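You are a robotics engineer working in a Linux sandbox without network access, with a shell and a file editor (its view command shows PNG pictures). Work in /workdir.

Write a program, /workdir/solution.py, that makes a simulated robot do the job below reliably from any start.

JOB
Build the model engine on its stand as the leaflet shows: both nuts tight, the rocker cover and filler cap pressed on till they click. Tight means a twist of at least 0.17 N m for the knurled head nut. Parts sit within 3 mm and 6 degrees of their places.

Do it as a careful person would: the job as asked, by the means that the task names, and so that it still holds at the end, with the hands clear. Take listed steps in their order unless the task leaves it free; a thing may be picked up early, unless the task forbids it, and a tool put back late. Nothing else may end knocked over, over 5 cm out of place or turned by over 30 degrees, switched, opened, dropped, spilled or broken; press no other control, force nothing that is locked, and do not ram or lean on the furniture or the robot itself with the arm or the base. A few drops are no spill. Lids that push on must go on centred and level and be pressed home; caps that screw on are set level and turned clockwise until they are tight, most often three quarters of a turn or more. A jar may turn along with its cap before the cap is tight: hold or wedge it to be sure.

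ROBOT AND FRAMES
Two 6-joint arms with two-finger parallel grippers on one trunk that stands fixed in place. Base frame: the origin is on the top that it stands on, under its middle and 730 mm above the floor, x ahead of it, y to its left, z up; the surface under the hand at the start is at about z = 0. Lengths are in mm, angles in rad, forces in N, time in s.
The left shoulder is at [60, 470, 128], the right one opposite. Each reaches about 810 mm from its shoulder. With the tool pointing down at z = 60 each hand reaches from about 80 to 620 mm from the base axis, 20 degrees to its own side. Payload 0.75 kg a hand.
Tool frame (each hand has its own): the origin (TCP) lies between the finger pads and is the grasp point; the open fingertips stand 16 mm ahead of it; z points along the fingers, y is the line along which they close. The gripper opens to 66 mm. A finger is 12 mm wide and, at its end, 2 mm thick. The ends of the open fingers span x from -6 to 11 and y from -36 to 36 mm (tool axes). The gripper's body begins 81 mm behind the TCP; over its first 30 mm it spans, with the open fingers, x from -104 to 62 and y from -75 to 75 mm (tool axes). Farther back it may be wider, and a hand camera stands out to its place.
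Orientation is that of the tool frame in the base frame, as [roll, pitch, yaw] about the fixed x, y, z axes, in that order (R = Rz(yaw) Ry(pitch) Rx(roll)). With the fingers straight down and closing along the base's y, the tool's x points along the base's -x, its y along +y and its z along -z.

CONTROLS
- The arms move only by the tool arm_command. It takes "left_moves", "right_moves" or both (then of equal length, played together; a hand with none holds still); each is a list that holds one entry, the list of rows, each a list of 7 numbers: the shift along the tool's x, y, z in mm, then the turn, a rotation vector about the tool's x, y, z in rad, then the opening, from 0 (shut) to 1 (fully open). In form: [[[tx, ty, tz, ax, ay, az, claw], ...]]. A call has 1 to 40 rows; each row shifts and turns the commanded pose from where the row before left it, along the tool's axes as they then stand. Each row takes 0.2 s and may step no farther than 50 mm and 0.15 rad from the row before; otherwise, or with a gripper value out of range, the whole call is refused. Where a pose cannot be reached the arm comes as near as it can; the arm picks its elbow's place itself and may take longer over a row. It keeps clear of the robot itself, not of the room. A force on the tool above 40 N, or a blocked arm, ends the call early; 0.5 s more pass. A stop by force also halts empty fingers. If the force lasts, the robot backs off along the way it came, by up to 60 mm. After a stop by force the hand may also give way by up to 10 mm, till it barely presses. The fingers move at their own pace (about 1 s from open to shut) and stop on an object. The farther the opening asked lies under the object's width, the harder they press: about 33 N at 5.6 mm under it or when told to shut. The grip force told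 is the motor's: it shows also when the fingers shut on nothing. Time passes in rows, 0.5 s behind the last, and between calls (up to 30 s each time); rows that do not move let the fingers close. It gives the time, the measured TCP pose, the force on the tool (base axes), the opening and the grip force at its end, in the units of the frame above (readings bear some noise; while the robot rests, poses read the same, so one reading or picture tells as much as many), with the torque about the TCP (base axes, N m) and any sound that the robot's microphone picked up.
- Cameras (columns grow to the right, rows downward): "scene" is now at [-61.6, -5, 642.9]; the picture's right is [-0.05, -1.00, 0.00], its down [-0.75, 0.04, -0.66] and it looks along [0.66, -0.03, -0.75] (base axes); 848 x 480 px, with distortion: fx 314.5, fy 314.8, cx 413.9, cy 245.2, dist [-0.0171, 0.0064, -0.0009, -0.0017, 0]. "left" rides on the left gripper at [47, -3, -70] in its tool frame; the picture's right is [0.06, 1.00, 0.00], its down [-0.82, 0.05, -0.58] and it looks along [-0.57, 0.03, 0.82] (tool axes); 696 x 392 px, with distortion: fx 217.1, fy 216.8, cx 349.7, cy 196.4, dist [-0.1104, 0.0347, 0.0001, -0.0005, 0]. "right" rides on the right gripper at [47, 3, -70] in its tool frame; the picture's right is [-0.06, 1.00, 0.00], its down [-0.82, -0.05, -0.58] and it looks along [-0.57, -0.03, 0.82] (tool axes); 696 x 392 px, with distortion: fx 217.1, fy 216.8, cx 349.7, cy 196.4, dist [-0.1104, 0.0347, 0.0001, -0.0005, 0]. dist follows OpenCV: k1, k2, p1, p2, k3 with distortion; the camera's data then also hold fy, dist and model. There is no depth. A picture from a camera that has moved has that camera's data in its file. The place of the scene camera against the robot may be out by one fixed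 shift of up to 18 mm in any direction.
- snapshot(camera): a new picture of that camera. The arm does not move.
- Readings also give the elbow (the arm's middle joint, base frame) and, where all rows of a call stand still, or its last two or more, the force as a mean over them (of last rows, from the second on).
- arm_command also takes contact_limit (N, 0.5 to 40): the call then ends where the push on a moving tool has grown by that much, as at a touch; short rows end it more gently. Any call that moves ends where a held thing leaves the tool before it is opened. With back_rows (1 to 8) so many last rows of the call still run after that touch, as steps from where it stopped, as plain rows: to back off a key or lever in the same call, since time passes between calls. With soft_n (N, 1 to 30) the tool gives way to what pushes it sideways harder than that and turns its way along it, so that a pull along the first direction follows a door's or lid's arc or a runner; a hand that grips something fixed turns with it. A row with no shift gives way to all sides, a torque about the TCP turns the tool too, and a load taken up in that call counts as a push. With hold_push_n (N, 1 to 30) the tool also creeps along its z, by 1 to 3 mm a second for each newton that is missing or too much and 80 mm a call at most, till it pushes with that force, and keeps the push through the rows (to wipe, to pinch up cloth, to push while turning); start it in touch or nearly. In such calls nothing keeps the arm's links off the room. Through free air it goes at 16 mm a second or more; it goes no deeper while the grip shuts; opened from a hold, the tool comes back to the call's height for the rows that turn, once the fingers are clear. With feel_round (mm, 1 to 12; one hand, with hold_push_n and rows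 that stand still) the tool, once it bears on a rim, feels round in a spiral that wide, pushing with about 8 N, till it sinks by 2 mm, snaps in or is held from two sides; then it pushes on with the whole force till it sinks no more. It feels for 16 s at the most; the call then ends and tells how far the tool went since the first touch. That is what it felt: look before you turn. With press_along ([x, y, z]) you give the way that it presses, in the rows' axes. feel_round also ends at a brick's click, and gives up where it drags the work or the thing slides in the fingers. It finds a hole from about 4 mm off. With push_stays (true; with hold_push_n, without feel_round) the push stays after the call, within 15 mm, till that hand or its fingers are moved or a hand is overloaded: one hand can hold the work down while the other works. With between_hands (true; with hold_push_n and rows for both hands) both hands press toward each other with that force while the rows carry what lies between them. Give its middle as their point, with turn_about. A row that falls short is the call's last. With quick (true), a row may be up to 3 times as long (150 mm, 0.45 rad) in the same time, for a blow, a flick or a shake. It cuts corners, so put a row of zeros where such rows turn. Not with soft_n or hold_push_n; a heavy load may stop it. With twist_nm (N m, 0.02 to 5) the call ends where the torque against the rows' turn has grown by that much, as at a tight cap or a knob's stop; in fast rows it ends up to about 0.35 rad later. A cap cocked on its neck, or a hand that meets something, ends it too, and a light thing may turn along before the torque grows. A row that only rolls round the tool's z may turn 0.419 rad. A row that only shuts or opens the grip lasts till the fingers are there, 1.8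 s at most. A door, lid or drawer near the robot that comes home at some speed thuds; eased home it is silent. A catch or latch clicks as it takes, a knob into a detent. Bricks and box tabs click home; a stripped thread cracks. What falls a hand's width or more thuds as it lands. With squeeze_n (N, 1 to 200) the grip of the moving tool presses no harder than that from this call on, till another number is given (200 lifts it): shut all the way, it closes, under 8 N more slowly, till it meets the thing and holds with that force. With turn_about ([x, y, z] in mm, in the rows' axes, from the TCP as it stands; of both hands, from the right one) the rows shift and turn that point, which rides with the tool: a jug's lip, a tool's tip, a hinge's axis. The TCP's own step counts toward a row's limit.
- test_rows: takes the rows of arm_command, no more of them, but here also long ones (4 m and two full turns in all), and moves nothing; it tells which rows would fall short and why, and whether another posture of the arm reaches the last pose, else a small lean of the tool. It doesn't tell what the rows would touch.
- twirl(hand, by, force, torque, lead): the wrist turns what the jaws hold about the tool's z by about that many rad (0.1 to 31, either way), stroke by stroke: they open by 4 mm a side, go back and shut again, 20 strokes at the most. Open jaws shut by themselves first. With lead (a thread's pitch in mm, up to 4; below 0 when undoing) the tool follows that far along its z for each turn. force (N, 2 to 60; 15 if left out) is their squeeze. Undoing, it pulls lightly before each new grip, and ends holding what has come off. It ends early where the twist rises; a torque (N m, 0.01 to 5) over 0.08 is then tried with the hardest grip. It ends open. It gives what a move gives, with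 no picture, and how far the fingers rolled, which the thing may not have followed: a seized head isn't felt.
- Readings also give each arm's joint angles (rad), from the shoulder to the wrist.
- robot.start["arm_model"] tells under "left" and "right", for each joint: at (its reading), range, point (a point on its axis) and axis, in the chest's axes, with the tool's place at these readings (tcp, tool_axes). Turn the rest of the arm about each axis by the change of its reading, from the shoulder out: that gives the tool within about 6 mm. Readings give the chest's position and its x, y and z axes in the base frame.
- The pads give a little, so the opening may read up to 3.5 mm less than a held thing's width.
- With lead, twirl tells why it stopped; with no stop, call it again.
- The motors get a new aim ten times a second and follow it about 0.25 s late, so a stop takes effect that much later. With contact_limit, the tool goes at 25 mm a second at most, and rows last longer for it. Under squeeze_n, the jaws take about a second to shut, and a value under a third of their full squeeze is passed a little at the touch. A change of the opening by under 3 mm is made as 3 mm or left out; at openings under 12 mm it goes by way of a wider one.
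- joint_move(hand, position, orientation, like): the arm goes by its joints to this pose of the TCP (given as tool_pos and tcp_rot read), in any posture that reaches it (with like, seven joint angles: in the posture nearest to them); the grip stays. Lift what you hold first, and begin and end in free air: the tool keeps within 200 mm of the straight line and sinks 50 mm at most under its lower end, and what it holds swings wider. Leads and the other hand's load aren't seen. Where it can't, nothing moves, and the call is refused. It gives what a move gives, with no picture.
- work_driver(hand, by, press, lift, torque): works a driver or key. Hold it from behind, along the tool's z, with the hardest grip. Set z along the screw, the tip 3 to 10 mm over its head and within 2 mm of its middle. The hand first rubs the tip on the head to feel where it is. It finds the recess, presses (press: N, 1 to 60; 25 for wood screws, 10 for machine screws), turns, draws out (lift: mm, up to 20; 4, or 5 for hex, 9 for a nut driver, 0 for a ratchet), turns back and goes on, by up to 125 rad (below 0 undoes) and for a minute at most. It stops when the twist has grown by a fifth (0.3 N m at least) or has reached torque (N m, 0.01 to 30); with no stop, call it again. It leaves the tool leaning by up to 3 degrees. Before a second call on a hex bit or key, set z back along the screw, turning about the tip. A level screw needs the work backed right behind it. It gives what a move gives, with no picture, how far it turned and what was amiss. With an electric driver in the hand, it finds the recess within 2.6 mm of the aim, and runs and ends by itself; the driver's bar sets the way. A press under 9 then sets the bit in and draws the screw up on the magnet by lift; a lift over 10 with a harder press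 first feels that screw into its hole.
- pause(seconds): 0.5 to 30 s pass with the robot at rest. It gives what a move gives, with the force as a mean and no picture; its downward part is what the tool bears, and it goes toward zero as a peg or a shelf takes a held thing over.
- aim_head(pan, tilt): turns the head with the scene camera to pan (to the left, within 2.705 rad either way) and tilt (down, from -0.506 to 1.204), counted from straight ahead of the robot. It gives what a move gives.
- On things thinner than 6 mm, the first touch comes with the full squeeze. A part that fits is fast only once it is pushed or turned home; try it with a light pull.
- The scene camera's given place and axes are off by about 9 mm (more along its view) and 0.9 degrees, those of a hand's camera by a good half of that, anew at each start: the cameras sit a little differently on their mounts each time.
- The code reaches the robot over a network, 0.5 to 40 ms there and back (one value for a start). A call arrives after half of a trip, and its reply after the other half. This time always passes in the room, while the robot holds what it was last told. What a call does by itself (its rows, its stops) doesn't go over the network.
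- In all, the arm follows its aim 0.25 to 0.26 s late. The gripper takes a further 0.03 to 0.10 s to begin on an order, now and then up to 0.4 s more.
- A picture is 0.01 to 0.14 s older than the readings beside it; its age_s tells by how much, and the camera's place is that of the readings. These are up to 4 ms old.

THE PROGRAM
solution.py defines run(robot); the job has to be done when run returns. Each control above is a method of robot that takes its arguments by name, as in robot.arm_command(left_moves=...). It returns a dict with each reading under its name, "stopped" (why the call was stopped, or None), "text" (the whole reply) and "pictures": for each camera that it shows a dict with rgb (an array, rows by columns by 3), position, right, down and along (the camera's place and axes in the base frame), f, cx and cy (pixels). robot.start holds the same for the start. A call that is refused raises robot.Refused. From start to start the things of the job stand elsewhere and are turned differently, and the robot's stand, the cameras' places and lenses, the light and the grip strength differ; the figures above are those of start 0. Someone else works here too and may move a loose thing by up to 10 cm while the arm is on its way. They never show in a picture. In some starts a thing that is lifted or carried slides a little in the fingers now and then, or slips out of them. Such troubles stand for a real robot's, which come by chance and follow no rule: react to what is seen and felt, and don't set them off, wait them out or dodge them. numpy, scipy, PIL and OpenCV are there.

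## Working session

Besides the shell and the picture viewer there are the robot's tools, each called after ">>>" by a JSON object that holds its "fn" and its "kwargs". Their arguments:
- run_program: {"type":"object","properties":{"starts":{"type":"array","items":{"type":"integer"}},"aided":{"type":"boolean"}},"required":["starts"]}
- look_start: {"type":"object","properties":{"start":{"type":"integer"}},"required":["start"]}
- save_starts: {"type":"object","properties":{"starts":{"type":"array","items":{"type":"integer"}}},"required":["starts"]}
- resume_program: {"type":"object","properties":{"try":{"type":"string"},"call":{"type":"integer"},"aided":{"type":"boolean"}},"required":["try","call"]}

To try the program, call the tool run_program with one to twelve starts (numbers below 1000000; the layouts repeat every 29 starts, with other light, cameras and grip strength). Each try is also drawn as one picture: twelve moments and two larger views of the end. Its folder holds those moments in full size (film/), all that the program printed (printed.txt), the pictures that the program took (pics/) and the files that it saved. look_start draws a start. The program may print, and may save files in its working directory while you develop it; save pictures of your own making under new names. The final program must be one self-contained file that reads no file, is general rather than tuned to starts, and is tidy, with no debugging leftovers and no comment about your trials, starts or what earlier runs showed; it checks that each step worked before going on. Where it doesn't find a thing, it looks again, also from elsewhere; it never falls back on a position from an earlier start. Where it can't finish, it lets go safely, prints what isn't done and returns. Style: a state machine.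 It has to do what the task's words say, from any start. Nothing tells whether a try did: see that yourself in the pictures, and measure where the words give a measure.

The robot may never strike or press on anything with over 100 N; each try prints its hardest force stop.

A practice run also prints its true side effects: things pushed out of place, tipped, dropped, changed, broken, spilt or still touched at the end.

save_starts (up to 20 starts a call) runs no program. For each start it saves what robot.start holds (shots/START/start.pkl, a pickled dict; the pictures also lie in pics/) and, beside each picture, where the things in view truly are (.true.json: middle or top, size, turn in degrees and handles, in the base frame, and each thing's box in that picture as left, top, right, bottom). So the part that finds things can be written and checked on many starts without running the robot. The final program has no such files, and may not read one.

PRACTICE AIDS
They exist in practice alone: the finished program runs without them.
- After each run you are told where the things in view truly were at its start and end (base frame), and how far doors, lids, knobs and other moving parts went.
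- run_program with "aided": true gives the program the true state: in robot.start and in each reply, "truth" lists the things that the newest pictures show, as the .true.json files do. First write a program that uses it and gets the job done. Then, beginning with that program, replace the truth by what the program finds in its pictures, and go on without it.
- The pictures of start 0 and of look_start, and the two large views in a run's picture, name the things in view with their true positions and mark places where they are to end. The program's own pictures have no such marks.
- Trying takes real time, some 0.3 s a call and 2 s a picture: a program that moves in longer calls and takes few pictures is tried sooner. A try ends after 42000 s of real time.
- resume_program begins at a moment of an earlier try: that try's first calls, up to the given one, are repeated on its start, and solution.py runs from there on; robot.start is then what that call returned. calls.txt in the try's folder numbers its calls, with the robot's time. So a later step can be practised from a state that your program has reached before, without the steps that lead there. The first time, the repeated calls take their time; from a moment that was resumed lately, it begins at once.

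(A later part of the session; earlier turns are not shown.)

```bash
cd /workdir && cat src/a_geometry.py src/b_shape.py src/c_kit.py
```

```text
"""Builds the model engine on its stand, in the order of the leaflet.

The parts are found, and then followed, by fitting their known shapes to the edges in the pictures. One Kalman filter
holds their poses together with the errors of the arms and the cameras, so that each picture also calibrates the robot.
The job itself is the state machine at the end of the file.
"""

import re
from dataclasses import dataclass, replace
from functools import cache, cached_property
from itertools import product

import cv2
import numpy as np
from scipy.spatial.transform import Rotation

# ----------------------------------------------------------------------------
# Poses: 4 x 4 matrices, in mm
# ----------------------------------------------------------------------------

DEG = np.pi / 180
X, Y, Z = np.eye(3)
NIL = np.zeros(3)
DOWN = np.diag([-1.0, 1.0, -1.0])


def rot(vector):
    return cv2.Rodrigues(np.array(vector, float))[0]


def rotvec(matrix):
    return Rotation.from_matrix(matrix).as_rotvec()


def pose(place=NIL, axes=np.eye(3)):
    m = np.eye(4)
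    m[:3, :3], m[:3, 3] = axes, place
    return m


def inverse(m):
    return pose(-m[:3, :3].T @ m[:3, 3], m[:3, :3].T)


def apply(m, points):
    return np.asarray(points, float) @ m[:3, :3].T + m[:3, 3]


def nudge(twist):
    """The pose for a shift and a rotation vector."""
    return pose(twist[:3], rot(twist[3:]))


def twist_of(m):
    return np.r_[m[:3, 3], rotvec(m[:3, :3])]


def adjoint(m):
    """Carries a small twist from the inner frame of a pose to its outer frame."""
    a = np.zeros((6, 6))
    a[:3, :3] = a[3:, 3:] = m[:3, :3]
    a[:3, 3:] = cross(m[:3, 3], m[:3, :3].T).T
    return a


def cross(a, b):
    return a[..., [1, 2, 0]] * b[..., [2, 0, 1]] - a[..., [2, 0, 1]] * b[..., [1, 2, 0]]


def length(v):
    return np.sqrt(np.einsum('...i,...i', v, v))


def unit(v):
    return v / (length(v)[..., None] + 1e-12)


def bearing(v):
    return np.arctan2(v[1], v[0])


def swing(a, b):
    """The shortest rotation vector that takes direction a to direction b."""
    axis = cross(a, b)
    return unit(axis) * np.arctan2(length(axis), np.dot(a, b))


def lattice(*levels):
    return np.stack(np.meshgrid(*levels, indexing='ij'), -1).reshape(-1, len(levels))


def ring(count):
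    angles = np.arange(count) * 2 * np.pi / count
    return np.c_[np.cos(angles), np.sin(angles), np.zeros(count)]


def spin(angle):
    return pose(NIL, rot(angle * Z))


def blend(a, b, share):
    """The pose that far along the straight way from a to b."""
    return a @ nudge(share * twist_of(inverse(a) @ b))


def tilt_of(m):
    return np.arccos(np.clip(m[2, 2], -1, 1))
from a_geometry import *
# ----------------------------------------------------------------------------
# Shapes: the edges by which a part is found in a picture, and its bulk
# ----------------------------------------------------------------------------

LIGHT, DARK, RED, YELLOW, BLUE, NOT_GREEN, ANY = range(7)
INKS = np.array([[.33, .33, .33], [-.33, -.33, -.33], [1, -1, 0], [.5, .5, -1], [-1, 0, 1], [.7, -.9, .7],
                 [.33, .33, .33]])
GREY, SCARLET, COPPER, BROWN, BRASS, NAVY = np.array(
    [[0, 0, 0], [24, -12, -12], [17, -3, -14], [8, -2, -6], [14, 7, -21], [-16, -3, 19]]) / 100


class Shape:
    """Edge points run anticlockwise round a face, which has more of their ink than what lies outside.

    A point counts where its face is turned to the camera and its back face is not.
    An edge with a radius is the outline of a rod or a rounded corner about that line.
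    """

    def __init__(self):
        self.rows, self.paints = np.zeros((0, 15)), np.zeros((0, 9))
        self.boxes, self.drums, self.ribs = [], [], None

    def points(self, places, tangents, ink, face=NIL, back=NIL, radius=0.0):
        rows = np.zeros((len(places), 15))
        rows[:, 0:3], rows[:, 3:6], rows[:, 6:9], rows[:, 9:12] = places, tangents, face, back
        rows[:, 12:] = radius, ink, len(self.rows)
        self.rows = np.vstack([self.rows, rows])

    def line(self, a, b, count, ink, **how):
        a, b = np.array(a, float), np.array(b, float)
        self.points(a + np.outer(np.linspace(0, 1, count + 2)[1:-1], b - a), unit(b - a), ink, **how)

    def circle(self, x, y, z, r, count, ink, which='top', radius=0.0):
        """A level circle: on a 'top' or 'under' face, the outline of a 'far' rim or a 'foot', a 'band' round it,
        or the band at its upper 'end' while the top is turned away."""
        out, sign = ring(count), 1 if which in ('top', 'far') else -1
        places, tangents = (x, y, z - sign * radius) + out * (r - radius), cross(Z, out)
        if which in ('top', 'under'):
            self.points(places, sign * tangents, ink, sign * Z)
        elif which in ('band', 'end'):
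            self.points(places, tangents, ink, out, Z * (which == 'end'))
        else:
            self.points(places, sign * tangents, ink, sign * Z, out, radius)
            self.points(places, -sign * tangents, ink, out, sign * Z, radius)

    def patch(self, places, normals, tint):
        """Points of its surface that have a tint."""
        self.paints = np.vstack([self.paints, np.hstack(np.broadcast_arrays(places, normals, tint))])

    def sleeve(self, heights, r, tint):
        for z in heights:
            self.patch(z * Z + r * ring(12), ring(12), tint)

    def rod(self, x, y, z0, z1, r, count, ink):
        self.line((x, y, z0), (x, y, z1), count, ink, radius=r)
        self.line((x, y, z1), (x, y, z0), count, ink, radius=r)

    def rectangle(self, x0, x1, y0, y1, z, counts, ink, which='top', radius=0.0):
        """A level rectangle, of the same three kinds as a circle."""
        z += radius if which == 'foot' else -radius
        x0, x1, y0, y1 = x0 + radius, x1 - radius, y0 + radius, y1 - radius
        corners = [(x0, y0, z), (x1, y0, z), (x1, y1, z), (x0, y1, z)]
        for i, out in enumerate((-Y, X, Y, -X)):
            a, b = corners[i], corners[(i + 1) % 4]
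            if which == 'foot':
                self.line(a, b, counts[i % 2], ink, face=out, radius=radius)
            else:
                self.line(a, b, counts[i % 2], ink, face=Z, back=out if which == 'far' else NIL, radius=radius)

    def uprights(self, x0, x1, y0, y1, z0, z1, count, ink, radius=0.0):
        """The upright edges of a box, where they are its outline."""
        x0, x1, y0, y1 = x0 + radius, x1 - radius, y0 + radius, y1 - radius
        sides = (-X, -Y, X, Y, -X)
        for i, (x, y) in enumerate([(x0, y0), (x1, y0), (x1, y1), (x0, y1)]):
            self.line((x, y, z0), (x, y, z1), count, ink, face=sides[i], back=sides[i + 1], radius=radius)
            self.line((x, y, z1), (x, y, z0), count, ink, face=sides[i + 1], back=sides[i], radius=radius)

    def box(self, x0, x1, y0, y1, z0, z1):
        self.boxes.append(np.array([[x0, y0, z0], [x1, y1, z1]], float))

    def drum(self, x, y, r, z0, z1):
        self.drums.append((x, y, r, z0, z1))

    def pieces(self):
        """The corners of each convex piece of its bulk."""
        return ([lattice(*box.T) for box in self.boxes]
                + [np.vstack([(x, y, z) + r * ring(16) for z in (z0, z1)]) for x, y, r, z0, z1 in self.drums])

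    @cached_property
    def corners(self):
        return np.vstack(self.pieces())

    def filling(self, spacing):
        """Points throughout its bulk."""
        points = [lattice(*(np.linspace(a, b, int((b - a) / spacing) + 2) for a, b in box.T)) for box in self.boxes]
        for corners in self.pieces()[len(self.boxes):]:
            middle = corners.mean(0)
            points += [corners, middle + (corners - middle) * (0.5, 0.5, 1), middle + (corners - middle) * (1, 1, 0.3)]
        return np.vstack(points)

    def edges(self, eye):
        """The edge points as seen from the eye, and which of them are turned to it."""
        places, tangents, radius = self.rows[:, 0:3], self.rows[:, 3:6], self.rows[:, 12:13]
        view = eye - places
        across = view - tangents * (view * tangents).sum(1)[:, None]
        sine = np.minimum(radius / length(across)[:, None], 1)
        out = unit(cross(tangents, across)) * np.sqrt(1 - sine ** 2) + unit(across) * sine
        face, back = ((unit(view) * self.rows[:, i:i + 3]).sum(1) for i in (6, 9))
        shown = ((face > 0.05) | ~self.rows[:, 6:9].any(1)) & (back <= 0.05) & (length(across) > 0.2 * length(view))
        return places + radius * out, shown

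    def hides(self, points, eye, grow):
        """Which points lie behind or in this shape's bulk, grown by a margin."""
        ray = eye - points
        ray[np.abs(ray) < 1e-9] = 1e-9
        hidden = np.zeros(len(points), bool)
        for low, high in self.boxes:
            t0, t1 = (low - grow - points) / ray, (high + grow - points) / ray
            hidden |= np.maximum(np.minimum(t0, t1).max(1), 0) < np.minimum(np.maximum(t0, t1).min(1), 1)
        for x, y, r, z0, z1 in self.drums:
            off = points[:, :2] - (x, y)
            a, b = (ray[:, :2] ** 2).sum(1), (off * ray[:, :2]).sum(1)
            root = np.sqrt(np.maximum(b * b - a * ((off * off).sum(1) - (r + grow) ** 2), 0))
            t0, t1 = (z0 - grow - points[:, 2]) / ray[:, 2], (z1 + grow - points[:, 2]) / ray[:, 2]
            enter = np.maximum(np.maximum((-b - root) / a, np.minimum(t0, t1)), 0)
            hidden |= enter < np.minimum(np.minimum((root - b) / a, np.maximum(t0, t1)), 1)
        return hidden
from b_shape import *
# ----------------------------------------------------------------------------
# The kit. Each part's origin is the middle of its underside; the stand's lies
# under the middle of the engine, with x away from the radiator.
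# ----------------------------------------------------------------------------

BOARD_TOP, RISERS, FEET = 9.0, 8.5, 4.0
BOARD_HALF = np.array([160.0, 380.0])
STUDS, STUD_TIP = (-56.0, 56.0), 10.5  # the place of each, and the length of its thinner end
BORES = {-37.5: 17.0, -12.5: 10.0, 12.5: 10.0, 37.5: 17.0}  # the place of each, and the height of its floor
PLATE = (-65, 65, -26, 26)
BASE_TOP, DECK_TOP, BLOCK_TOP, GASKET_TOP, HEAD_TOP, STUD_TOP = 16.0, 44.0, 86.0, 87.5, 107.5, 121.0


def board_shape():
    s = Shape()
    s.rectangle(-160, 160, -380, 380, BOARD_TOP, (50, 110), NOT_GREEN)
    return s


def fixtures_shape():
    """What is fixed to the board: the radiator's holder, the gasket's risers and a peg."""
    s = Shape()
    s.box(52, 128, 314, 346, 0, 21)
    for y in (187, 237):
        s.box(12, 48, y - 4, y + 4, 0, BOARD_TOP + RISERS)
    s.drum(44, -329, 7, 0, 23)
    return s


def leaflet_shape():
    """The card that leans back from its foot behind the board."""
    s = Shape()
    top = np.array([161.0, 0.0, 256.0])
    corners = [216 * Y, -216 * Y, top - 216 * Y, top + 216 * Y]
    for i in range(4):
        s.line(corners[i], corners[(i + 1) % 4], 40, LIGHT)
    for step in range(24):
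        s.box(top[0] * step / 24, top[0], -216, 216, 0, top[2] * (step + 1) / 24)
    return s


def robot_shape():
    """The feet of the arms and of the camera's mast, in the base frame."""
    s = Shape()
    for y in (-465, 470):
        s.drum(40, y, 122, 0, 25)
        s.drum(50, y, 75, 0, 170)
    s.drum(0, 0, 55, 0, 30)
    s.drum(-5, 0, 42, 0, 250)
    return s


def stand_shape():
    s = Shape()
    base = (-111.8, 95.8, -57.7, 57.7)
    s.box(*base, FEET, BASE_TOP)
    s.rectangle(*base, BASE_TOP, (40, 22), RED, 'far', 1.5)
    s.rectangle(*base, FEET, (40, 22), DARK, 'foot', 1.5)
    s.box(-109, -85, -33, 33, BASE_TOP, 26.2)
    s.rectangle(-109, -85, -33, 33, 26.2, (8, 22), LIGHT)
    s.rectangle(-104.4, -89.6, -28.3, 28.3, 26.2, (6, 20), DARK)
    s.drum(-52, -42, 13.6, BASE_TOP, 26.4)
    s.circle(-52, -42, 26.4, 13.6, 28, LIGHT)
    s.circle(-52, -42, 26.4, 10.0, 24, DARK)
    s.box(-66, 66, -26, 26, 40, DECK_TOP)
    s.box(-58, 58, -21, 21, BASE_TOP, DECK_TOP)
    for side in (-1, 1):
        s.line((-60, 25.8 * side, DECK_TOP), (60, 25.8 * side, DECK_TOP), 16, ANY)
        for x in (-22, 40):
            s.rectangle(x - 5.7, x + 5.7, *sorted((31.6 * side, 18 * side)), 25.6, (4, 5), LIGHT)
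    for x in STUDS:
        s.drum(x, 0, 2.8, DECK_TOP, STUD_TOP)
        s.rod(x, 0, DECK_TOP, 120, 2.75, 20, ANY)
    s.box(66, 78, -27, 27, 18, 72)
    s.box(78, 92, -21, 21, 24, 66)
    s.box(-72, -66, -16, 16, 24, 82)
    s.box(-82, -77, -23, 23, 42, 86)
    return s


def block_shape():
    s = Shape()
    s.box(*PLATE, 0, 42)
    s.rectangle(*PLATE, 42, (36, 16), RED)
    s.rectangle(*PLATE, 0.2, (30, 14), RED, 'foot')
    s.uprights(*PLATE, 0, 42, 12, RED)
    for x in BORES:
        s.circle(x, 0, 42, 10.3, 24, DARK)
    for x in STUDS:
        s.circle(x, 0, 42, 3.5, 12, DARK)
    s.patch(lattice((-50, -25, 0, 25, 50), (-19, 19), [42]), Z, SCARLET)
    for side in (-1, 1):
        s.patch(lattice((-50, -25, 0, 25, 50), [26 * side], (8, 34)), side * Y, SCARLET)
    return s


def gasket_shape():
    s = Shape()
    s.box(*PLATE, -0.5, 1.5)
    s.rectangle(*PLATE, 1.5, (36, 16), RED, 'far')
    s.rectangle(*PLATE, 0.5, (36, 16), RED, 'foot')
    for x in BORES:
        s.circle(x, 0, 1.5, 10.25, 24, ANY)
    for x in STUDS:
        s.circle(x, 0, 1.5, 3.45, 12, ANY)
    s.patch(lattice((-50, -25, 0, 25, 50), (-19, 19), [1.5]), Z, COPPER)
    return s


def head_shape():
    s = Shape()
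    s.box(*PLATE, 0, 20)
    s.rectangle(*PLATE, 20, (36, 16), LIGHT)
    s.uprights(*PLATE, 0, 20, 5, ANY)
    s.rectangle(*PLATE, 0, (20, 10), ANY, 'foot')
    for x in STUDS:
        s.circle(x, 0, 20, 3.55, 14, DARK)
    rail = (-33.4, 33.4, -11.4, 11.4)
    s.box(*rail, 19, 27)
    s.rectangle(*rail, 27, (24, 10), DARK, 'far')
    s.rectangle(*rail, 20, (24, 10), DARK, 'foot')
    s.drum(0, 44, 9.4, 8, 28)
    s.drum(0, 44, 5.3, 27, 38)
    s.rod(0, 44, 13, 28, 9.4, 8, YELLOW)
    s.rod(0, 44, 29, 38, 5.3, 4, YELLOW)
    s.circle(0, 44, 28, 9.4, 18, YELLOW, 'far')
    s.circle(0, 44, 38, 5.3, 16, ANY)
    s.box(-24, 24, 26, 40, 8, 15)
    s.drum(28, -38.5, 7.7, 3, 15.5)
    s.drum(28, -38.5, 4, 14, 27)
    s.rod(28, -38.5, 3, 15.5, 7.7, 5, RED)
    s.circle(28, -38.5, 15.5, 7.7, 18, RED, 'far')
    s.circle(28, -38.5, 27, 4, 14, ANY)
    s.box(-31, 31, -43, -26, 4, 12)
    s.patch(lattice((-45, 0, 45), (-19, 19), [20]), Z, GREY)
    s.patch((0, 44, 28) + 7 * ring(6), Z, BRASS)
    return s


def cover_shape():
    s = Shape()
    body = (-39, 39, -17, 17)
    s.box(*body, 0, 17)
    s.rectangle(*body, 17, (30, 14), RED, 'far', 1.5)
    s.rectangle(*body, 0, (30, 14), RED, 'foot', 1.5)
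    s.uprights(*body, 1, 16, 5, RED, 1.5)
    s.drum(0, 0, 4.3, 16, 23)
    s.circle(0, 0, 22.6, 4.3, 16, ANY, 'far')
    s.circle(0, 0, 17, 4.3, 16, ANY, 'band')
    s.rod(0, 0, 17, 22.6, 4.3, 3, ANY)
    s.patch(lattice((-36, -8, 8, 36), (-14, 14), [17]), Z, SCARLET)
    return s


def radiator_shape():
    s = Shape()
    tank, core = (-6.7, 6.7, -28, 28), (-6.1, 6.1, -27.1, 27.1)
    s.box(*tank, 73.5, 86.5)
    s.drum(0, 0, 4, 85, 90)
    s.rectangle(*tank, 86.5, (6, 22), YELLOW, 'far', 2)
    s.rectangle(*tank, 73.5, (6, 22), YELLOW, 'foot', 2)
    s.uprights(*tank, 74.5, 85.5, 4, YELLOW, 2)
    s.box(*core, 0, 75)
    s.uprights(*core, 13, 73.5, 16, ANY)
    s.rectangle(*core, 12, (4, 16), BLUE, 'foot')
    s.box(*tank, 1, 11)
    s.rectangle(*tank, 0, (4, 16), YELLOW, 'foot', 2)
    s.patch(lattice([0], (-22, -11, 11, 22), [86.5]), Z, BRASS)
    return s


def piston_shape():
    s = Shape()
    s.drum(0, 0, 10, 0, 23.6)
    s.circle(0, 0, 23.4, 5.46, 24, DARK)
    s.circle(0, 0, 24, 9.9, 28, ANY, 'far', 1.0)
    s.circle(0, 0, 21.4, 9.9, 24, LIGHT, 'band')
    s.rod(0, 0, 1, 23, 9.7, 6, ANY)
    s.circle(0, 0, 0, 9.9, 16, ANY, 'foot', 1.0)
    s.circle(0, 0, 0, 9.1, 32, LIGHT, 'under')
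    s.circle(0, 0, 15.8, 9.9, 16, DARK, 'band')
    s.patch(24 * Z + 2.5 * ring(8), Z, BROWN)
    s.sleeve((5, 12), 10, GREY)
    return s


def crown_shape():
    """All that shows of a piston in its bore."""
    s = Shape()
    s.drum(0, 0, 10, 0, 23.6)
    s.circle(0, 0, 23.4, 5.46, 24, DARK)
    return s


def lying_piston_shape():
    """Polished faces that stand upright mirror the table, so a fallen part shows other edges."""
    s = Shape()
    s.drum(0, 0, 9, 0, 23.6)
    s.rod(0, 0, 0, 16, 9.6, 10, LIGHT)
    for z, count, ink in ((0.5, 32, LIGHT), (16.2, 20, DARK), (21.5, 20, LIGHT)):
        s.circle(0, 0, z, 9.5, count, ink, 'band')
    s.circle(0, 0, 23.5, 9.5, 32, DARK, 'end')
    s.circle(0, 0, 24.1, 5.46, 24, DARK)
    s.sleeve((5, 12), 10, GREY)
    s.ribs = np.arange(15.5, 21.5, 0.5)
    return s


def filter_shape():
    s = Shape()
    s.drum(0, 0, 9.8, 0, 31)
    s.drum(0, 0, 7, 29, 34)
    s.circle(0, 0, 33.7, 9.6, 28, BLUE, 'far', 3.5)
    s.rod(0, 0, 1, 18, 9.6, 8, BLUE)
    s.rod(0, 0, 24.3, 30, 9.6, 4, BLUE)
    s.circle(0, 0, 24.3, 9.7, 24, DARK, 'band')
    s.circle(0, 0, 18.1, 10, 24, LIGHT, 'band')
    s.circle(0, 0, 0.3, 9.6, 24, BLUE, 'foot', 1.0)
    s.patch(34 * Z + 3 * ring(4), Z, NAVY)
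    s.sleeve((4, 13, 28), 9.7, NAVY)
    return s


def nut_shape():
    s = Shape()
    s.drum(0, 0, 11.4, 4, 14)
    s.drum(0, 0, 6.5, 0, 6)
    s.circle(0, 0, 14, 11.4, 32, YELLOW, 'far', 0.5)
    s.circle(0, 0, 14, 3.07, 16, DARK)
    s.rod(0, 0, 5, 13, 11.45, 4, YELLOW)
    s.circle(0, 0, 4.1, 11.4, 28, YELLOW, 'foot', 0.5)
    s.circle(0, 0, 0, 3.0, 16, DARK, 'under')
    s.circle(0, 0, 0, 6.5, 16, ANY, 'band')
    s.patch(14 * Z + 8 * ring(6), Z, BRASS)
    s.patch(4 * Z + 9 * ring(6), -Z, BRASS)
    s.sleeve([9], 11.3, BRASS)
    return s


def cap_shape():
    s = Shape()
    s.drum(0, 0, 8.4, 0, 13.5)
    s.circle(0, 0, 14, 8.2, 28, YELLOW, 'far', 1.5)
    s.rod(0, 0, 2, 12, 8.3, 6, YELLOW)
    s.circle(0, 0, 1.2, 8.3, 28, YELLOW, 'foot', 0.5)
    s.circle(0, 0, 1.1, 4.55, 24, DARK, 'under')
    s.patch(14 * Z + np.vstack([0 * ring(4), 4 * ring(4)]), Z, BRASS)
    s.sleeve([7], 8.3, BRASS)
    return s


def stack_shape():
    s = Shape()
    s.drum(0, 0, 7.5, 0, 22)
    s.drum(0, 0, 9, 20, 45)
    s.drum(0, 0, 5.5, 43, 60)
    s.circle(0, 0, 60, 4.1, 18, DARK)
    s.circle(0, 0, 60, 5.55, 18, ANY, 'far')
    s.rod(0, 0, 50, 60, 5.55, 4, ANY)
    s.rod(0, 0, 21, 45, 8.9, 10, ANY)
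    s.circle(0, 0, 45, 9, 24, ANY)
    s.rod(0, 0, 0, 16, 7.45, 6, ANY)
    s.circle(0, 0, 0, 7.45, 14, ANY, 'foot')
    s.sleeve((8, 28, 38, 55), 5.5, GREY)
    return s


def lying_stack_shape():
    s = Shape()
    s.drum(0, 0, 5, 0, 60)
    for low, high, r in ((0, 16, 6.7), (21, 45, 7.7), (50, 60, 4.8)):
        s.rod(0, 0, low, high, r, (high - low) // 2, LIGHT)
    s.circle(0, 0, 0, 7, 20, LIGHT, 'band')
    s.circle(0, 0, 60, 5, 20, DARK, 'end')
    s.circle(0, 0, 60, 4.1, 18, DARK)
    s.sleeve((8, 28, 38, 55), 5.5, GREY)
    s.ribs = np.r_[16:21:0.5, 45:50:0.5]
    return s


def cleaner_shape():
    s = Shape()
    s.drum(0, 0, 20.2, 0, 15)
    s.drum(0, 0, 12, 13, 17)
    s.circle(0, 0, 14.7, 21, 48, ANY, 'far', 1.0)
    s.circle(0, 0, 13.4, 21, 48, LIGHT, 'band')
    s.circle(0, 0, 0, 20.2, 36, DARK, 'foot')
    s.rod(0, 0, 0, 12, 20.2, 4, DARK)
    s.patch(16 * Z + 15 * ring(10), Z, GREY)
    s.sleeve([6], 20, GREY)
    return s


TIP, WIDEST = 16.5, 66.0
FINGER_TIP = np.array([[8.5, 0.3, 17.1], [-1.5, 0.0, 16.2]])
FINGER_ROOT = np.array([[18.6, 25.5, -36.5], [-25.4, 6.7, -49.2]])
FINGER_WINDOW = np.array([[5.3, 4.9, -20.9], [9.5, 6.9, -43.0], [21.8, 7.2, -55.8], [2.8, 6.9, -55.9]])


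def fingers_shape(width):
    """The outlines of both fingers in the tool frame, as their own camera sees them."""
    s = Shape()
    for a, b, count in ((FINGER_ROOT[0], FINGER_TIP[0], 24), (*FINGER_TIP, 6), (FINGER_TIP[1], FINGER_ROOT[1], 24),
                        (*FINGER_WINDOW[:2], 8), (*FINGER_WINDOW[2:], 8)):
        a, b = a + Y * width / 2, b + Y * width / 2
        s.line(a, b, count, DARK)
        s.line(b * (1, -1, 1), a * (1, -1, 1), count, DARK)
    return s


def finger_points(width, side, back=0.0):
    """Points over one finger, which widens and thickens from its tip; back widens it away from the camera."""
    depth, across, through = lattice(np.r_[0:20:4, 20:64:7, 95], np.linspace(0, 1, 5), np.linspace(0, 1, 3)).T
    low, high = np.maximum(-1.5 - back - 0.365 * depth, -27), np.interp(depth, (0, 53, 66), (8.5, 18.6, 28))
    inner, outer = 0.1 * depth, np.interp(depth, (0, 54), (2, 26))
    return np.c_[low + (high - low) * across, side * (width / 2 + inner + (outer - inner) * through), TIP - depth]


def palm_shape():
    """The gripper behind its fingers: rail, camera, bracket and wrist."""
    s = Shape()
    s.box(-38, 30, -77, 77, -102, -78)
    s.box(30, 62, -13, 13, -90, -66)
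    s.box(-106, -38, -24, 24, -138, -95)
    s.box(-36, 36, -36, 36, -225, -102)
    return s


@cache
def hand_points(width):
    return np.vstack([finger_points(width, -1, 3), finger_points(width, 1, 3), palm_shape().filling(14)])


@dataclass(eq=False)
class Kind:
    """What there is to know of one sort of part."""
    name: str
    shape: Shape
    height: float
    ways: int               # in how many turns about z it looks the same
    width: float = 0        # between the fingers
    pinch: float = 0        # the height at which they take it
    lowest: float = 0       # how far down its side their tips may reach
    host: str = ''          # what it goes onto
    seats: tuple = ()       # its places there
    depth: float = 0        # how far it slides in
    rest: float = 0         # how far over its seat it is let go
    force: float = 0        # how hard it may be pushed to make it start
    clicks: bool = False
    squeeze: float = 200
    along: float = 0        # how far from its middle the fingers take it
    lying: Shape = None
    sunk: Shape = None

    @cached_property
    def size(self):
        return length(self.shape.corners[:, :2]).max()

    @property
    def spans_studs(self):
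        return self.size > STUDS[1]

    @property
    def thin(self):
        """So little stands out to hold that the fingertips have to bear on the board."""
        return self.height < 8

    @property
    def has_holder(self):
        return self.name in ('gasket', 'radiator')

    def shape_at(self, world):
        return self.lying if self.lying and abs(world[2, 2]) < 0.7 else self.shape

    @cached_property
    def alike(self):
        return [spin(2 * np.pi * i / self.ways) for i in range(self.ways)]

    def most_like(self, world, model):
        """Of the poses that look the same as a given one, the nearest to a model."""
        if self.ways == ROUND:
            return pose(world[:3, 3], rot(swing(model[:3, 2], world[:3, 2])) @ model[:3, :3])
        return max((world @ turn for turn in self.alike), key=lambda m: m[:3, 0] @ model[:3, 0])


def on_studs(height, xs=(0,)):
    return dict(host='stand', seats=tuple((x, 0, height) for x in xs), depth=STUD_TOP - height)


ROUND = 24
KINDS = [  # in the order of the leaflet
    Kind('radiator', radiator_shape(), 90, 2, 56, 79, 74, 'stand', ((-97, 0, BASE_TOP),), 10.3, force=10),
    Kind('oil filter', filter_shape(), 34, ROUND, 20, 25, 20, 'stand', ((-52, -42, BASE_TOP),), 10.6, force=20),
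    Kind('block', block_shape(), 42, 2, 52, 31, 21, **on_studs(DECK_TOP)),
    Kind('piston', piston_shape(), 24, ROUND, 20, 16, 11, 'block', tuple((x, 0, 17) for x in BORES), 25, rest=15,
         force=20, lying=lying_piston_shape(), sunk=crown_shape()),
    Kind('gasket', gasket_shape(), 1.5, 2, 52, 0.7, -RISERS, **on_studs(BLOCK_TOP), rest=12, squeeze=12),
    Kind('head', head_shape(), 27, 1, 52, 11, 2, **on_studs(GASKET_TOP), squeeze=22, along=-43),
    Kind('nut', nut_shape(), 14, ROUND, 23, 9, 3, **on_studs(HEAD_TOP, STUDS), rest=6.3),
    Kind('rocker cover', cover_shape(), 17, 2, 34, 9, 3, 'head', ((0, 0, 20),), 7, force=20, clicks=True),
    Kind('filler cap', cap_shape(), 14, ROUND, 17, 7, 3, 'rocker cover', ((0, 0, 17),), 6, force=20, clicks=True),
    Kind('exhaust stack', stack_shape(), 60, ROUND, 18, 33, 25, 'head', ((28, -38.5, 15.5),), 11.5,
         force=20, lying=lying_stack_shape()),
    Kind('air cleaner', cleaner_shape(), 18, ROUND, 41, 8, 3, 'head', ((0, 44, 28),), 10, force=20),
]
STAND = Kind('stand', stand_shape(), 60, 1, 52, 42, 36)
BOARD = Kind('board', board_shape(), BOARD_TOP, 2)
LEAFLET = Kind('leaflet', leaflet_shape(), 256, 1)
PALM, FIXTURES, ROBOT = palm_shape(), fixtures_shape(), robot_shape()
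```

```bash
cd /workdir && cat src/d_linkage.py src/e_belief.py src/f_picture.py
```

```text
from c_kit import *
# ----------------------------------------------------------------------------
# Arm kinematics
# ----------------------------------------------------------------------------

FLANGE = rot(-90 * DEG * Y) @ DOWN


class Linkage:
    """Waist, shoulder, elbow and a roll-pitch-roll wrist; all angles are zero with the arm straight up."""

    def __init__(self, model, chest):
        points = np.array(model['point']) + chest
        self.shoulder = points[1]
        self.links = length(np.diff([points[1], points[3], points[5], model['tcp'] + chest], axis=0))

    def chain(self, q):
        """The tool's pose, and a point on each joint's axis with that axis."""
        waist = rot(q[0] * Z)
        fore = waist @ rot((q[1] + q[2] - np.pi / 2) * Y)
        rolled = fore @ rot(q[3] * X)
        hand = rolled @ rot(q[4] * Y) @ rot(q[5] * X)
        elbow = self.shoulder + self.links[0] * waist @ (np.sin(q[1]), 0, np.cos(q[1]))
        wrist = elbow + self.links[1] * fore[:, 0]
        tool = pose(wrist + self.links[2] * hand[:, 0], hand @ FLANGE)
        return (tool, np.array([self.shoulder, self.shoulder, elbow, wrist, wrist, wrist]),
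                np.array([Z, waist[:, 1], waist[:, 1], fore[:, 0], rolled[:, 1], hand[:, 0]]))

    def tool(self, q):
        return self.chain(q)[0]

    def jacobian(self, q):
        """The tool's twist in its own frame for a turn of each joint."""
        tool, points, axes = self.chain(q)
        return np.hstack([cross(axes, tool[:3, 3] - points) @ tool[:3, :3], axes @ tool[:3, :3]]).T

    def levers(self, q):
        """The hand's lever for gravity about each joint, in units of the forearm's length."""
        tool, points, axes = self.chain(q)
        return (cross(apply(tool, -110 * Z) - points, -Z) * axes).sum(1) / self.links[1]

    def angles(self, tool):
        """The joint angles for a pose; the elbow is straight where it is out of reach."""
        upper, fore, hand = self.links
        wrist = apply(tool, -hand * Z) - self.shoulder
        elbow = np.arccos(np.clip((wrist @ wrist - upper ** 2 - fore ** 2) / (2 * upper * fore), -1, 1))
        shoulder = (np.arctan2(length(wrist[:2]), wrist[2])
                    - np.arctan2(fore * np.sin(elbow), upper + fore * np.cos(elbow)))
        m = (rot(bearing(wrist) * Z) @ rot((shoulder + elbow - np.pi / 2) * Y)).T @ tool[:3, :3] @ FLANGE.T
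        return np.array([bearing(wrist), shoulder, elbow, np.arctan2(m[1, 0], -m[2, 0]),
                         np.arccos(np.clip(m[0, 0], -1, 1)), np.arctan2(m[0, 1], m[0, 2])])
from d_linkage import *
# ----------------------------------------------------------------------------
# Belief: one Kalman filter over the arms' errors, the cameras' mounts and the parts
# ----------------------------------------------------------------------------

STATES = 192


def spread(shift, turn):
    """Standard deviations of a twist from mm and degrees, each one number or three."""
    return np.r_[np.broadcast_to(shift, 3), np.broadcast_to(turn, 3) * DEG]


class Belief:
    def __init__(self):
        self.cover = np.zeros((STATES, STATES))
        self.members = []

    def enrol(self, member, count):
        first = self.members[-1].slots.stop if self.members else 0
        self.members.append(member)
        return slice(first, first + count)

    def forget(self, slots, sigma):
        self.cover[slots] = self.cover[:, slots] = 0
        self.cover[slots, slots] = np.diag(np.square(sigma))

    def between(self, outer, inner):
        """The pose of one frame in another, and its twist for a change of each state."""
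        (a, da), (b, db) = outer.locate(), inner.locate()
        relative = inverse(a) @ b
        return relative, db - adjoint(inverse(relative)) @ da

    def doubt(self, outer, inner):
        slope = self.between(outer, inner)[1]
        return slope @ self.cover @ slope.T

    def update(self, slope, weight, pull):
        """Takes in a measurement of slope @ state, given as its weight and weight @ innovation."""
        gain = self.cover @ slope.T @ np.linalg.inv(np.eye(len(pull)) + weight @ slope @ self.cover @ slope.T)
        change = gain @ pull
        self.cover -= gain @ weight @ (slope @ self.cover)
        self.cover = (self.cover + self.cover.T) / 2
        for member in self.members:
            member.correct(change[member.slots])


class Ground:
    world = np.eye(4)

    def locate(self):
        return self.world, np.zeros((6, STATES))

    def relax(self):
        pass


GROUND = Ground()


class Frame:
    """An uncertain pose that rides on another frame."""

    def __init__(self, belief, parent=GROUND, local=np.eye(4), sigma=np.zeros(6)):
        self.belief, self.slots = belief, belief.enrol(self, 6)
        self.put(parent, local, sigma)

    def put(self, parent, local, sigma):
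        self.parent, self.local = parent, local
        self.belief.forget(self.slots, sigma)

    def correct(self, change):
        self.local = self.local @ nudge(change)

    @property
    def world(self):
        return self.parent.world @ self.local

    def locate(self):
        outer, slope = self.parent.locate()
        slope = adjoint(inverse(self.local)) @ slope
        slope[:, self.slots] += np.eye(6)
        return outer @ self.local, slope

    def hand_to(self, parent):
        self.local, slope = self.belief.between(parent, self)
        self.parent = parent
        carry = np.eye(STATES)
        carry[self.slots] = slope
        self.belief.cover = carry @ self.belief.cover @ carry.T

    def loosen(self, sigma, about=np.eye(4)):
        """Allows for a move since it was last seen, along and about the axes of a pose in its own frame."""
        root = adjoint(about) * sigma
        self.belief.cover[self.slots, self.slots] += root @ root.T

    def pin(self, outer, relative, sigma, about=np.eye(4)):
        """Takes in that it stands at a pose in another frame, to within sigma."""
        now, slope = self.belief.between(outer, self)
        weight = np.diag(1 / np.square(sigma))
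        self.belief.update(adjoint(inverse(about)) @ slope, weight,
                           weight @ twist_of(inverse(now @ about) @ relative @ about))


class Oversize:
    """By what share a part looks larger than its shape, and so nearer than it is."""

    def __init__(self, belief, sigma):
        self.belief, self.slots, self.sigma, self.share = belief, belief.enrol(self, 1), sigma, 0.0
        self.loosen()

    def loosen(self, by=1.0):
        self.belief.cover[self.slots, self.slots] += (by * self.sigma) ** 2

    def correct(self, change):
        self.share += change[0]


class TrueTool:
    """Where the fingers really are: the motors' angles plus fixed offsets, sag under gravity and play."""

    OFFSET = np.array([1.2, 1.2, 1.5, 2.5, 2.5, 2.5]) * DEG
    SAG = np.array([0, 0.3, 0.4, 1.0, 1.0, 0]) * DEG
    PLAY = np.array([0.05, 0.05, 0.07, 0.2, 0.2, 0.12]) * DEG

    def __init__(self, belief, linkage):
        self.belief, self.linkage = belief, linkage
        self.base = Frame(belief, sigma=spread(0.7, 0.1))
        self.slots = belief.enrol(self, 18)
        self.errors, self.motors = np.zeros((3, 6)), np.zeros(6)
        belief.forget(self.slots, np.r_[self.OFFSET, self.SAG, self.PLAY])

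    def correct(self, change):
        self.errors += change.reshape(3, 6)

    def moved_to(self, motors):
        if np.abs(motors - self.motors).max() > 1e-6:
            self.motors, self.errors[2] = motors, 0
            self.belief.forget(slice(self.slots.stop - 6, self.slots.stop), self.PLAY)

    def relax(self):
        """Lets the errors be learnt afresh to some degree."""
        self.belief.cover[self.slots, self.slots] += np.diag(np.r_[0.1 * self.OFFSET, 0.1 * self.SAG, self.PLAY] ** 2)

    def error_at(self, q):
        return self.errors[0] + self.errors[1] * self.linkage.levers(q) + self.errors[2]

    def world_at(self, motors):
        return self.base.world @ self.linkage.tool(motors + self.error_at(motors))

    @property
    def world(self):
        return self.world_at(self.motors)

    def locate(self):
        q = self.motors + self.error_at(self.motors)
        tool, jacobian = self.linkage.tool(q), self.linkage.jacobian(q)
        base, slope = self.base.locate()
        slope = adjoint(inverse(tool)) @ slope
        slope[:, self.slots] = np.hstack([jacobian, jacobian * self.linkage.levers(self.motors), jacobian])
        return base @ tool, slope

    def motors_for(self, world):
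        """The motor angles that truly put the tool at a pose."""
        q = self.linkage.angles(inverse(self.base.world) @ world)
        return q - self.error_at(q - self.errors[0])
from e_belief import *
# ----------------------------------------------------------------------------
# Pictures, and fitting a shape to one
# ----------------------------------------------------------------------------


def sample(image, pixels, how=cv2.INTER_LINEAR):
    return cv2.remap(image, np.asarray(pixels, np.float32), None, how, borderMode=cv2.BORDER_REPLICATE)


def contrast(change, inks):
    """How strongly a change of colour goes the way of each ink."""
    return np.where(inks == ANY, 0.8 * np.sqrt(np.einsum('...c,...c', change, change)),
                    1.7 * np.einsum('...c,...c', change, INKS[inks].astype(np.float32)))


class Picture:
    def __init__(self, data):
        self.rgb = cv2.GaussianBlur(np.asarray(data['rgb'], np.float32), (0, 0), 0.6)
        self.focal = np.array([data['f'], data.get('fy', data['f'])])
        self.middle = np.array([data['cx'], data['cy']])
        self.dist = np.array(data.get('dist', np.zeros(5)), float)
        self.size = np.array(self.rgb.shape[1::-1])
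        self.blocked = np.zeros(self.rgb.shape[:2], np.uint8)
        self.slopes = {}

    def project(self, points):
        x, y = (np.clip(points[..., i] / np.maximum(points[..., 2], 1e-3), -4, 4) for i in (0, 1))
        k1, k2, p1, p2, k3 = self.dist
        r = x * x + y * y
        radial = 1 + r * (k1 + r * (k2 + r * k3))
        return np.stack([x * radial + 2 * p1 * x * y + p2 * (r + 2 * x * x),
                         y * radial + 2 * p2 * x * y + p1 * (r + 2 * y * y)], -1) * self.focal + self.middle

    def rays(self, pixels):
        flat = (np.reshape(pixels, (-1, 1, 2)) - self.middle) / self.focal
        flat = cv2.undistortPointsIter(flat, np.eye(3), self.dist, None, None, (cv2.TERM_CRITERIA_COUNT, 30, 0))
        return np.c_[flat[:, 0], np.ones(len(flat))]

    def shows(self, points):
        """Which points of the camera's frame are in the picture and not behind the robot."""
        pixels = self.project(points)
        inside = (points[..., 2] > 10) & (pixels > 4).all(-1) & (pixels < self.size - 5).all(-1)
        column, row = pixels[inside].round().astype(int).T
        inside[inside] = self.blocked[row, column] == 0
        return inside

    def paint(self, mask, corners, grow=0):
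        """Marks where a convex piece shows."""
        corners = corners[corners[:, 2] > 1]
        if len(corners) > 2:
            hull = cv2.convexHull((8 * np.clip(self.project(corners), -3000, 3000)).round().astype(np.int32))
            cv2.fillConvexPoly(mask, hull, 1, shift=3)
            if grow:
                cv2.polylines(mask, [hull], True, 1, 2 * grow, shift=3)

    def slope(self, blur):
        if blur not in self.slopes:
            soft = cv2.GaussianBlur(np.sqrt(self.rgb), (0, 0), blur)
            self.slopes[blur] = [cv2.Sobel(soft, -1, 1 - i, i, scale=np.hypot(blur, 1) / 8) for i in (0, 1)]
        return self.slopes[blur]

    def edge_offsets(self, pixels, normals, inks, reach):
        """How far along each normal the likeliest edge lies, and how clear it is (0 to 1)."""
        steps = np.arange(-2 * np.ceil(reach + 1), 2 * np.ceil(reach + 1) + 1) / 2
        track = pixels[:, None] + normals[:, None] * steps[:, None]
        aside = normals[:, None, ::-1] * (1, -1)
        colour = sum(sample(self.rgb, track + k * aside, cv2.INTER_CUBIC) for k in (-1, 0, 1)) / 3
        fall = np.maximum(contrast(colour[:, :-2] - colour[:, 2:], inks[:, None]), 0)
        before, at, after = fall[:, :-2], fall[:, 1:-1], fall[:, 2:]
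        merit = np.sqrt(at) * np.exp(-0.5 * (steps[2:-2] / reach) ** 2) * ((at > before) & (at >= after))
        best = np.arange(len(pixels)), merit.argmax(1)
        between = (before - after)[best] / np.minimum((before - 2 * at + after)[best], -1e-6) / 4
        clear = np.clip((at[best] - 3) / (3 + 0.07 * colour.mean((1, 2))), 0, 1) * (merit[best] > 0)
        return steps[2:-2][best[1]] + np.clip(between, -0.5, 0.5), clear


class Outline:
    """A shape's visible edge points in a picture, and how they move with a twist of the shape."""

    def __init__(self, picture, shape, relative, others):
        eye = inverse(relative)[:3, 3]
        points, shown = shape.edges(eye)
        shown[shown] = ~shape.hides(points[shown] + unit(eye - points[shown]), eye, -0.7)
        self.facing = shown.sum()
        shown &= picture.shows(apply(relative, points))
        for other, placed, grow in others:
            into = inverse(placed)
            shown[shown] = ~other.hides(apply(into @ relative, points[shown] + 2 * unit(eye - points[shown])),
                                        into[:3, 3], grow)
        self.picture, self.points, self.rows = picture, points[shown], shape.rows[shown]
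        self.inks = self.rows[:, 13].astype(int)
        self.place(relative)

    def place(self, relative):
        seen = apply(relative, self.points)
        self.pixels = self.picture.project(seen)
        shift = (self.picture.project(seen + 0.01 * relative[:3, :3].T[:, None]) - self.pixels).transpose(1, 2, 0) * 100
        self.motion = np.concatenate([shift, cross(self.points[:, None], shift)], 2)
        self.normals = unit(np.einsum('nij,nj->ni', shift, self.rows[:, 3:6]))[:, ::-1] * (-1, 1)
        self.scale = self.picture.focal[0] / length(seen)

    def scores(self, pixels, pick, blur):
        """How well the picked points lie on edges of their kind, for many sets of pixels."""
        gx, gy = (sample(g, pixels) for g in self.picture.slope(blur))
        nx, ny = self.normals[pick].astype(np.float32).T[..., None]
        askew = gx * ny - gy * nx
        along = contrast(-gx * nx - gy * ny, self.inks[pick]) - 0.7 * np.sqrt(np.einsum('...c,...c', askew, askew))
        return np.clip(along / 0.8, 0, 1).mean(1)


def widened(doubt):
    return 1.5 * doubt + np.diag(spread(0.6, 0.4) ** 2)


class Fit:
    """A shape drawn onto the edges of a picture from a first guess, and held back by a prior."""

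    FEWEST = 14
    good = False

    def __init__(self, picture, shape, prior, doubt, guess, others, reaches):
        self.relative, self.share, self.count, self.surprise = guess, 0.0, 0, 0.0
        stiffness = np.linalg.inv(widened(doubt))
        for turn, reach in enumerate(reaches):
            if turn % 2 == 0:
                self.outline = outline = Outline(picture, shape, self.relative, others)
                self.count = len(outline.points)
                if self.count < self.FEWEST:
                    return
                edge = np.unique(outline.rows[:, 14], return_inverse=True)[1]
                noise = 0.3 ** 2 + np.bincount(edge)[edge] / 3 * (0.2 ** 2 + (0.1 * outline.scale) ** 2)
            outline.place(self.relative)
            offsets, clear = picture.edge_offsets(outline.pixels, outline.normals, outline.inks, reach)
            slope = np.einsum('ni,nij->nj', outline.normals, outline.motion)
            drift, step = twist_of(inverse(prior) @ self.relative), np.zeros(6)
            for tolerance in reach * np.array([1.0, 0.6, 0.5]):
                trust = clear / (1 + ((offsets - slope @ step) / tolerance) ** 2) ** 2 / noise
                self.weight, pull = slope.T @ (slope * trust[:, None]), slope.T @ (trust * offsets)
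                step = np.linalg.solve(self.weight + stiffness, pull - stiffness @ drift)
            self.relative = self.relative @ nudge(step)
        self.shift = twist_of(inverse(prior) @ self.relative)
        self.pull = (self.weight + stiffness) @ self.shift
        self.hits = clear * np.exp(-0.5 * ((offsets - slope @ step) / (0.55 + 0.1 * outline.scale)) ** 2)
        self.share = self.hits.mean()
        self.allow_for_flaws()
        change = np.linalg.solve(np.eye(6) + self.weight @ doubt, self.pull)
        self.surprise = np.sqrt(max(change @ doubt @ change, 0))

    def allow_for_flaws(self):
        """No shape is exact, so its pose is trusted only so far, and less where few of its edges agree."""
        middle = self.outline.points.mean(0)
        size = np.sqrt(((self.outline.points - middle) ** 2).sum(1).mean())
        slip = (0.05 + 0.1 / self.outline.scale.mean()) / max(self.share, 0.1)
        view = inverse(self.relative)[:3, 3] - middle
        root = adjoint(pose(middle)) @ np.c_[np.diag([1, 1, 1] + [2 / size] * 3), np.r_[0.7 * view / size, NIL]] * slip
        damping = np.linalg.inv(np.eye(6) + self.weight @ root @ root.T)
        self.weight, self.pull = damping @ self.weight, damping @ self.pull


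def best_fit(picture, shape, prior, doubt, others):
    """Tries a grid of poses over all that the prior allows, and refines the best few."""
    outline = Outline(picture, shape, prior, others)
    count = len(outline.points)
    if count < Fit.FEWEST:
        return Fit(picture, shape, prior, doubt, prior, others, (1.5,))
    sizes, axes = np.linalg.eigh(widened(doubt))
    root = axes * np.sqrt(np.maximum(sizes, 0))
    _, sway, modes = np.linalg.svd(outline.motion.reshape(-1, 6) @ root / np.sqrt(count), full_matrices=False)
    if sway[0] < 1.3:
        return Fit(picture, shape, prior, doubt, prior, others, (3, 2, 1.5))
    step = 1.5
    while np.prod(2 * np.round(2.7 * sway / step) + 1) > 6000:
        step *= 1.15
    levels = [np.arange(-n, n + 1) * step for n in np.round(2.7 * sway / step)]
    grid = lattice(*levels)
    grid = grid[length(grid / (sway + 1e-9)) < 3.4]
    twists = grid / (sway + 1e-9) @ modes @ root.T
    pick = np.unique(np.linspace(0, count - 1, 110).astype(int))
    moved = outline.points[pick] @ Rotation.from_rotvec(twists[:, 3:]).as_matrix().transpose(0, 2, 1)
    scores = outline.scores(picture.project(apply(prior, moved + twists[:, None, :3])), pick, max(1, round(step / 2.5)))
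    scores -= 0.003 * length(grid / (sway + 1e-9)) ** 2
    fits, top = [], scores.max()
    while not fits or (len(fits) < 3 and scores.max() > max(0.75 * top, 0)):
        best = scores.argmax()
        fits.append(Fit(picture, shape, prior, doubt, prior @ nudge(twists[best]), others,
                        (step + 2, step + 1, 3, 2, 1.5)))
        scores[length(grid - grid[best]) < 2.1 * step] = -1
    return max(fits, key=lambda fit: fit.share * min(1, fit.count / (0.7 * count)) - 0.003 * fit.surprise ** 2)
```

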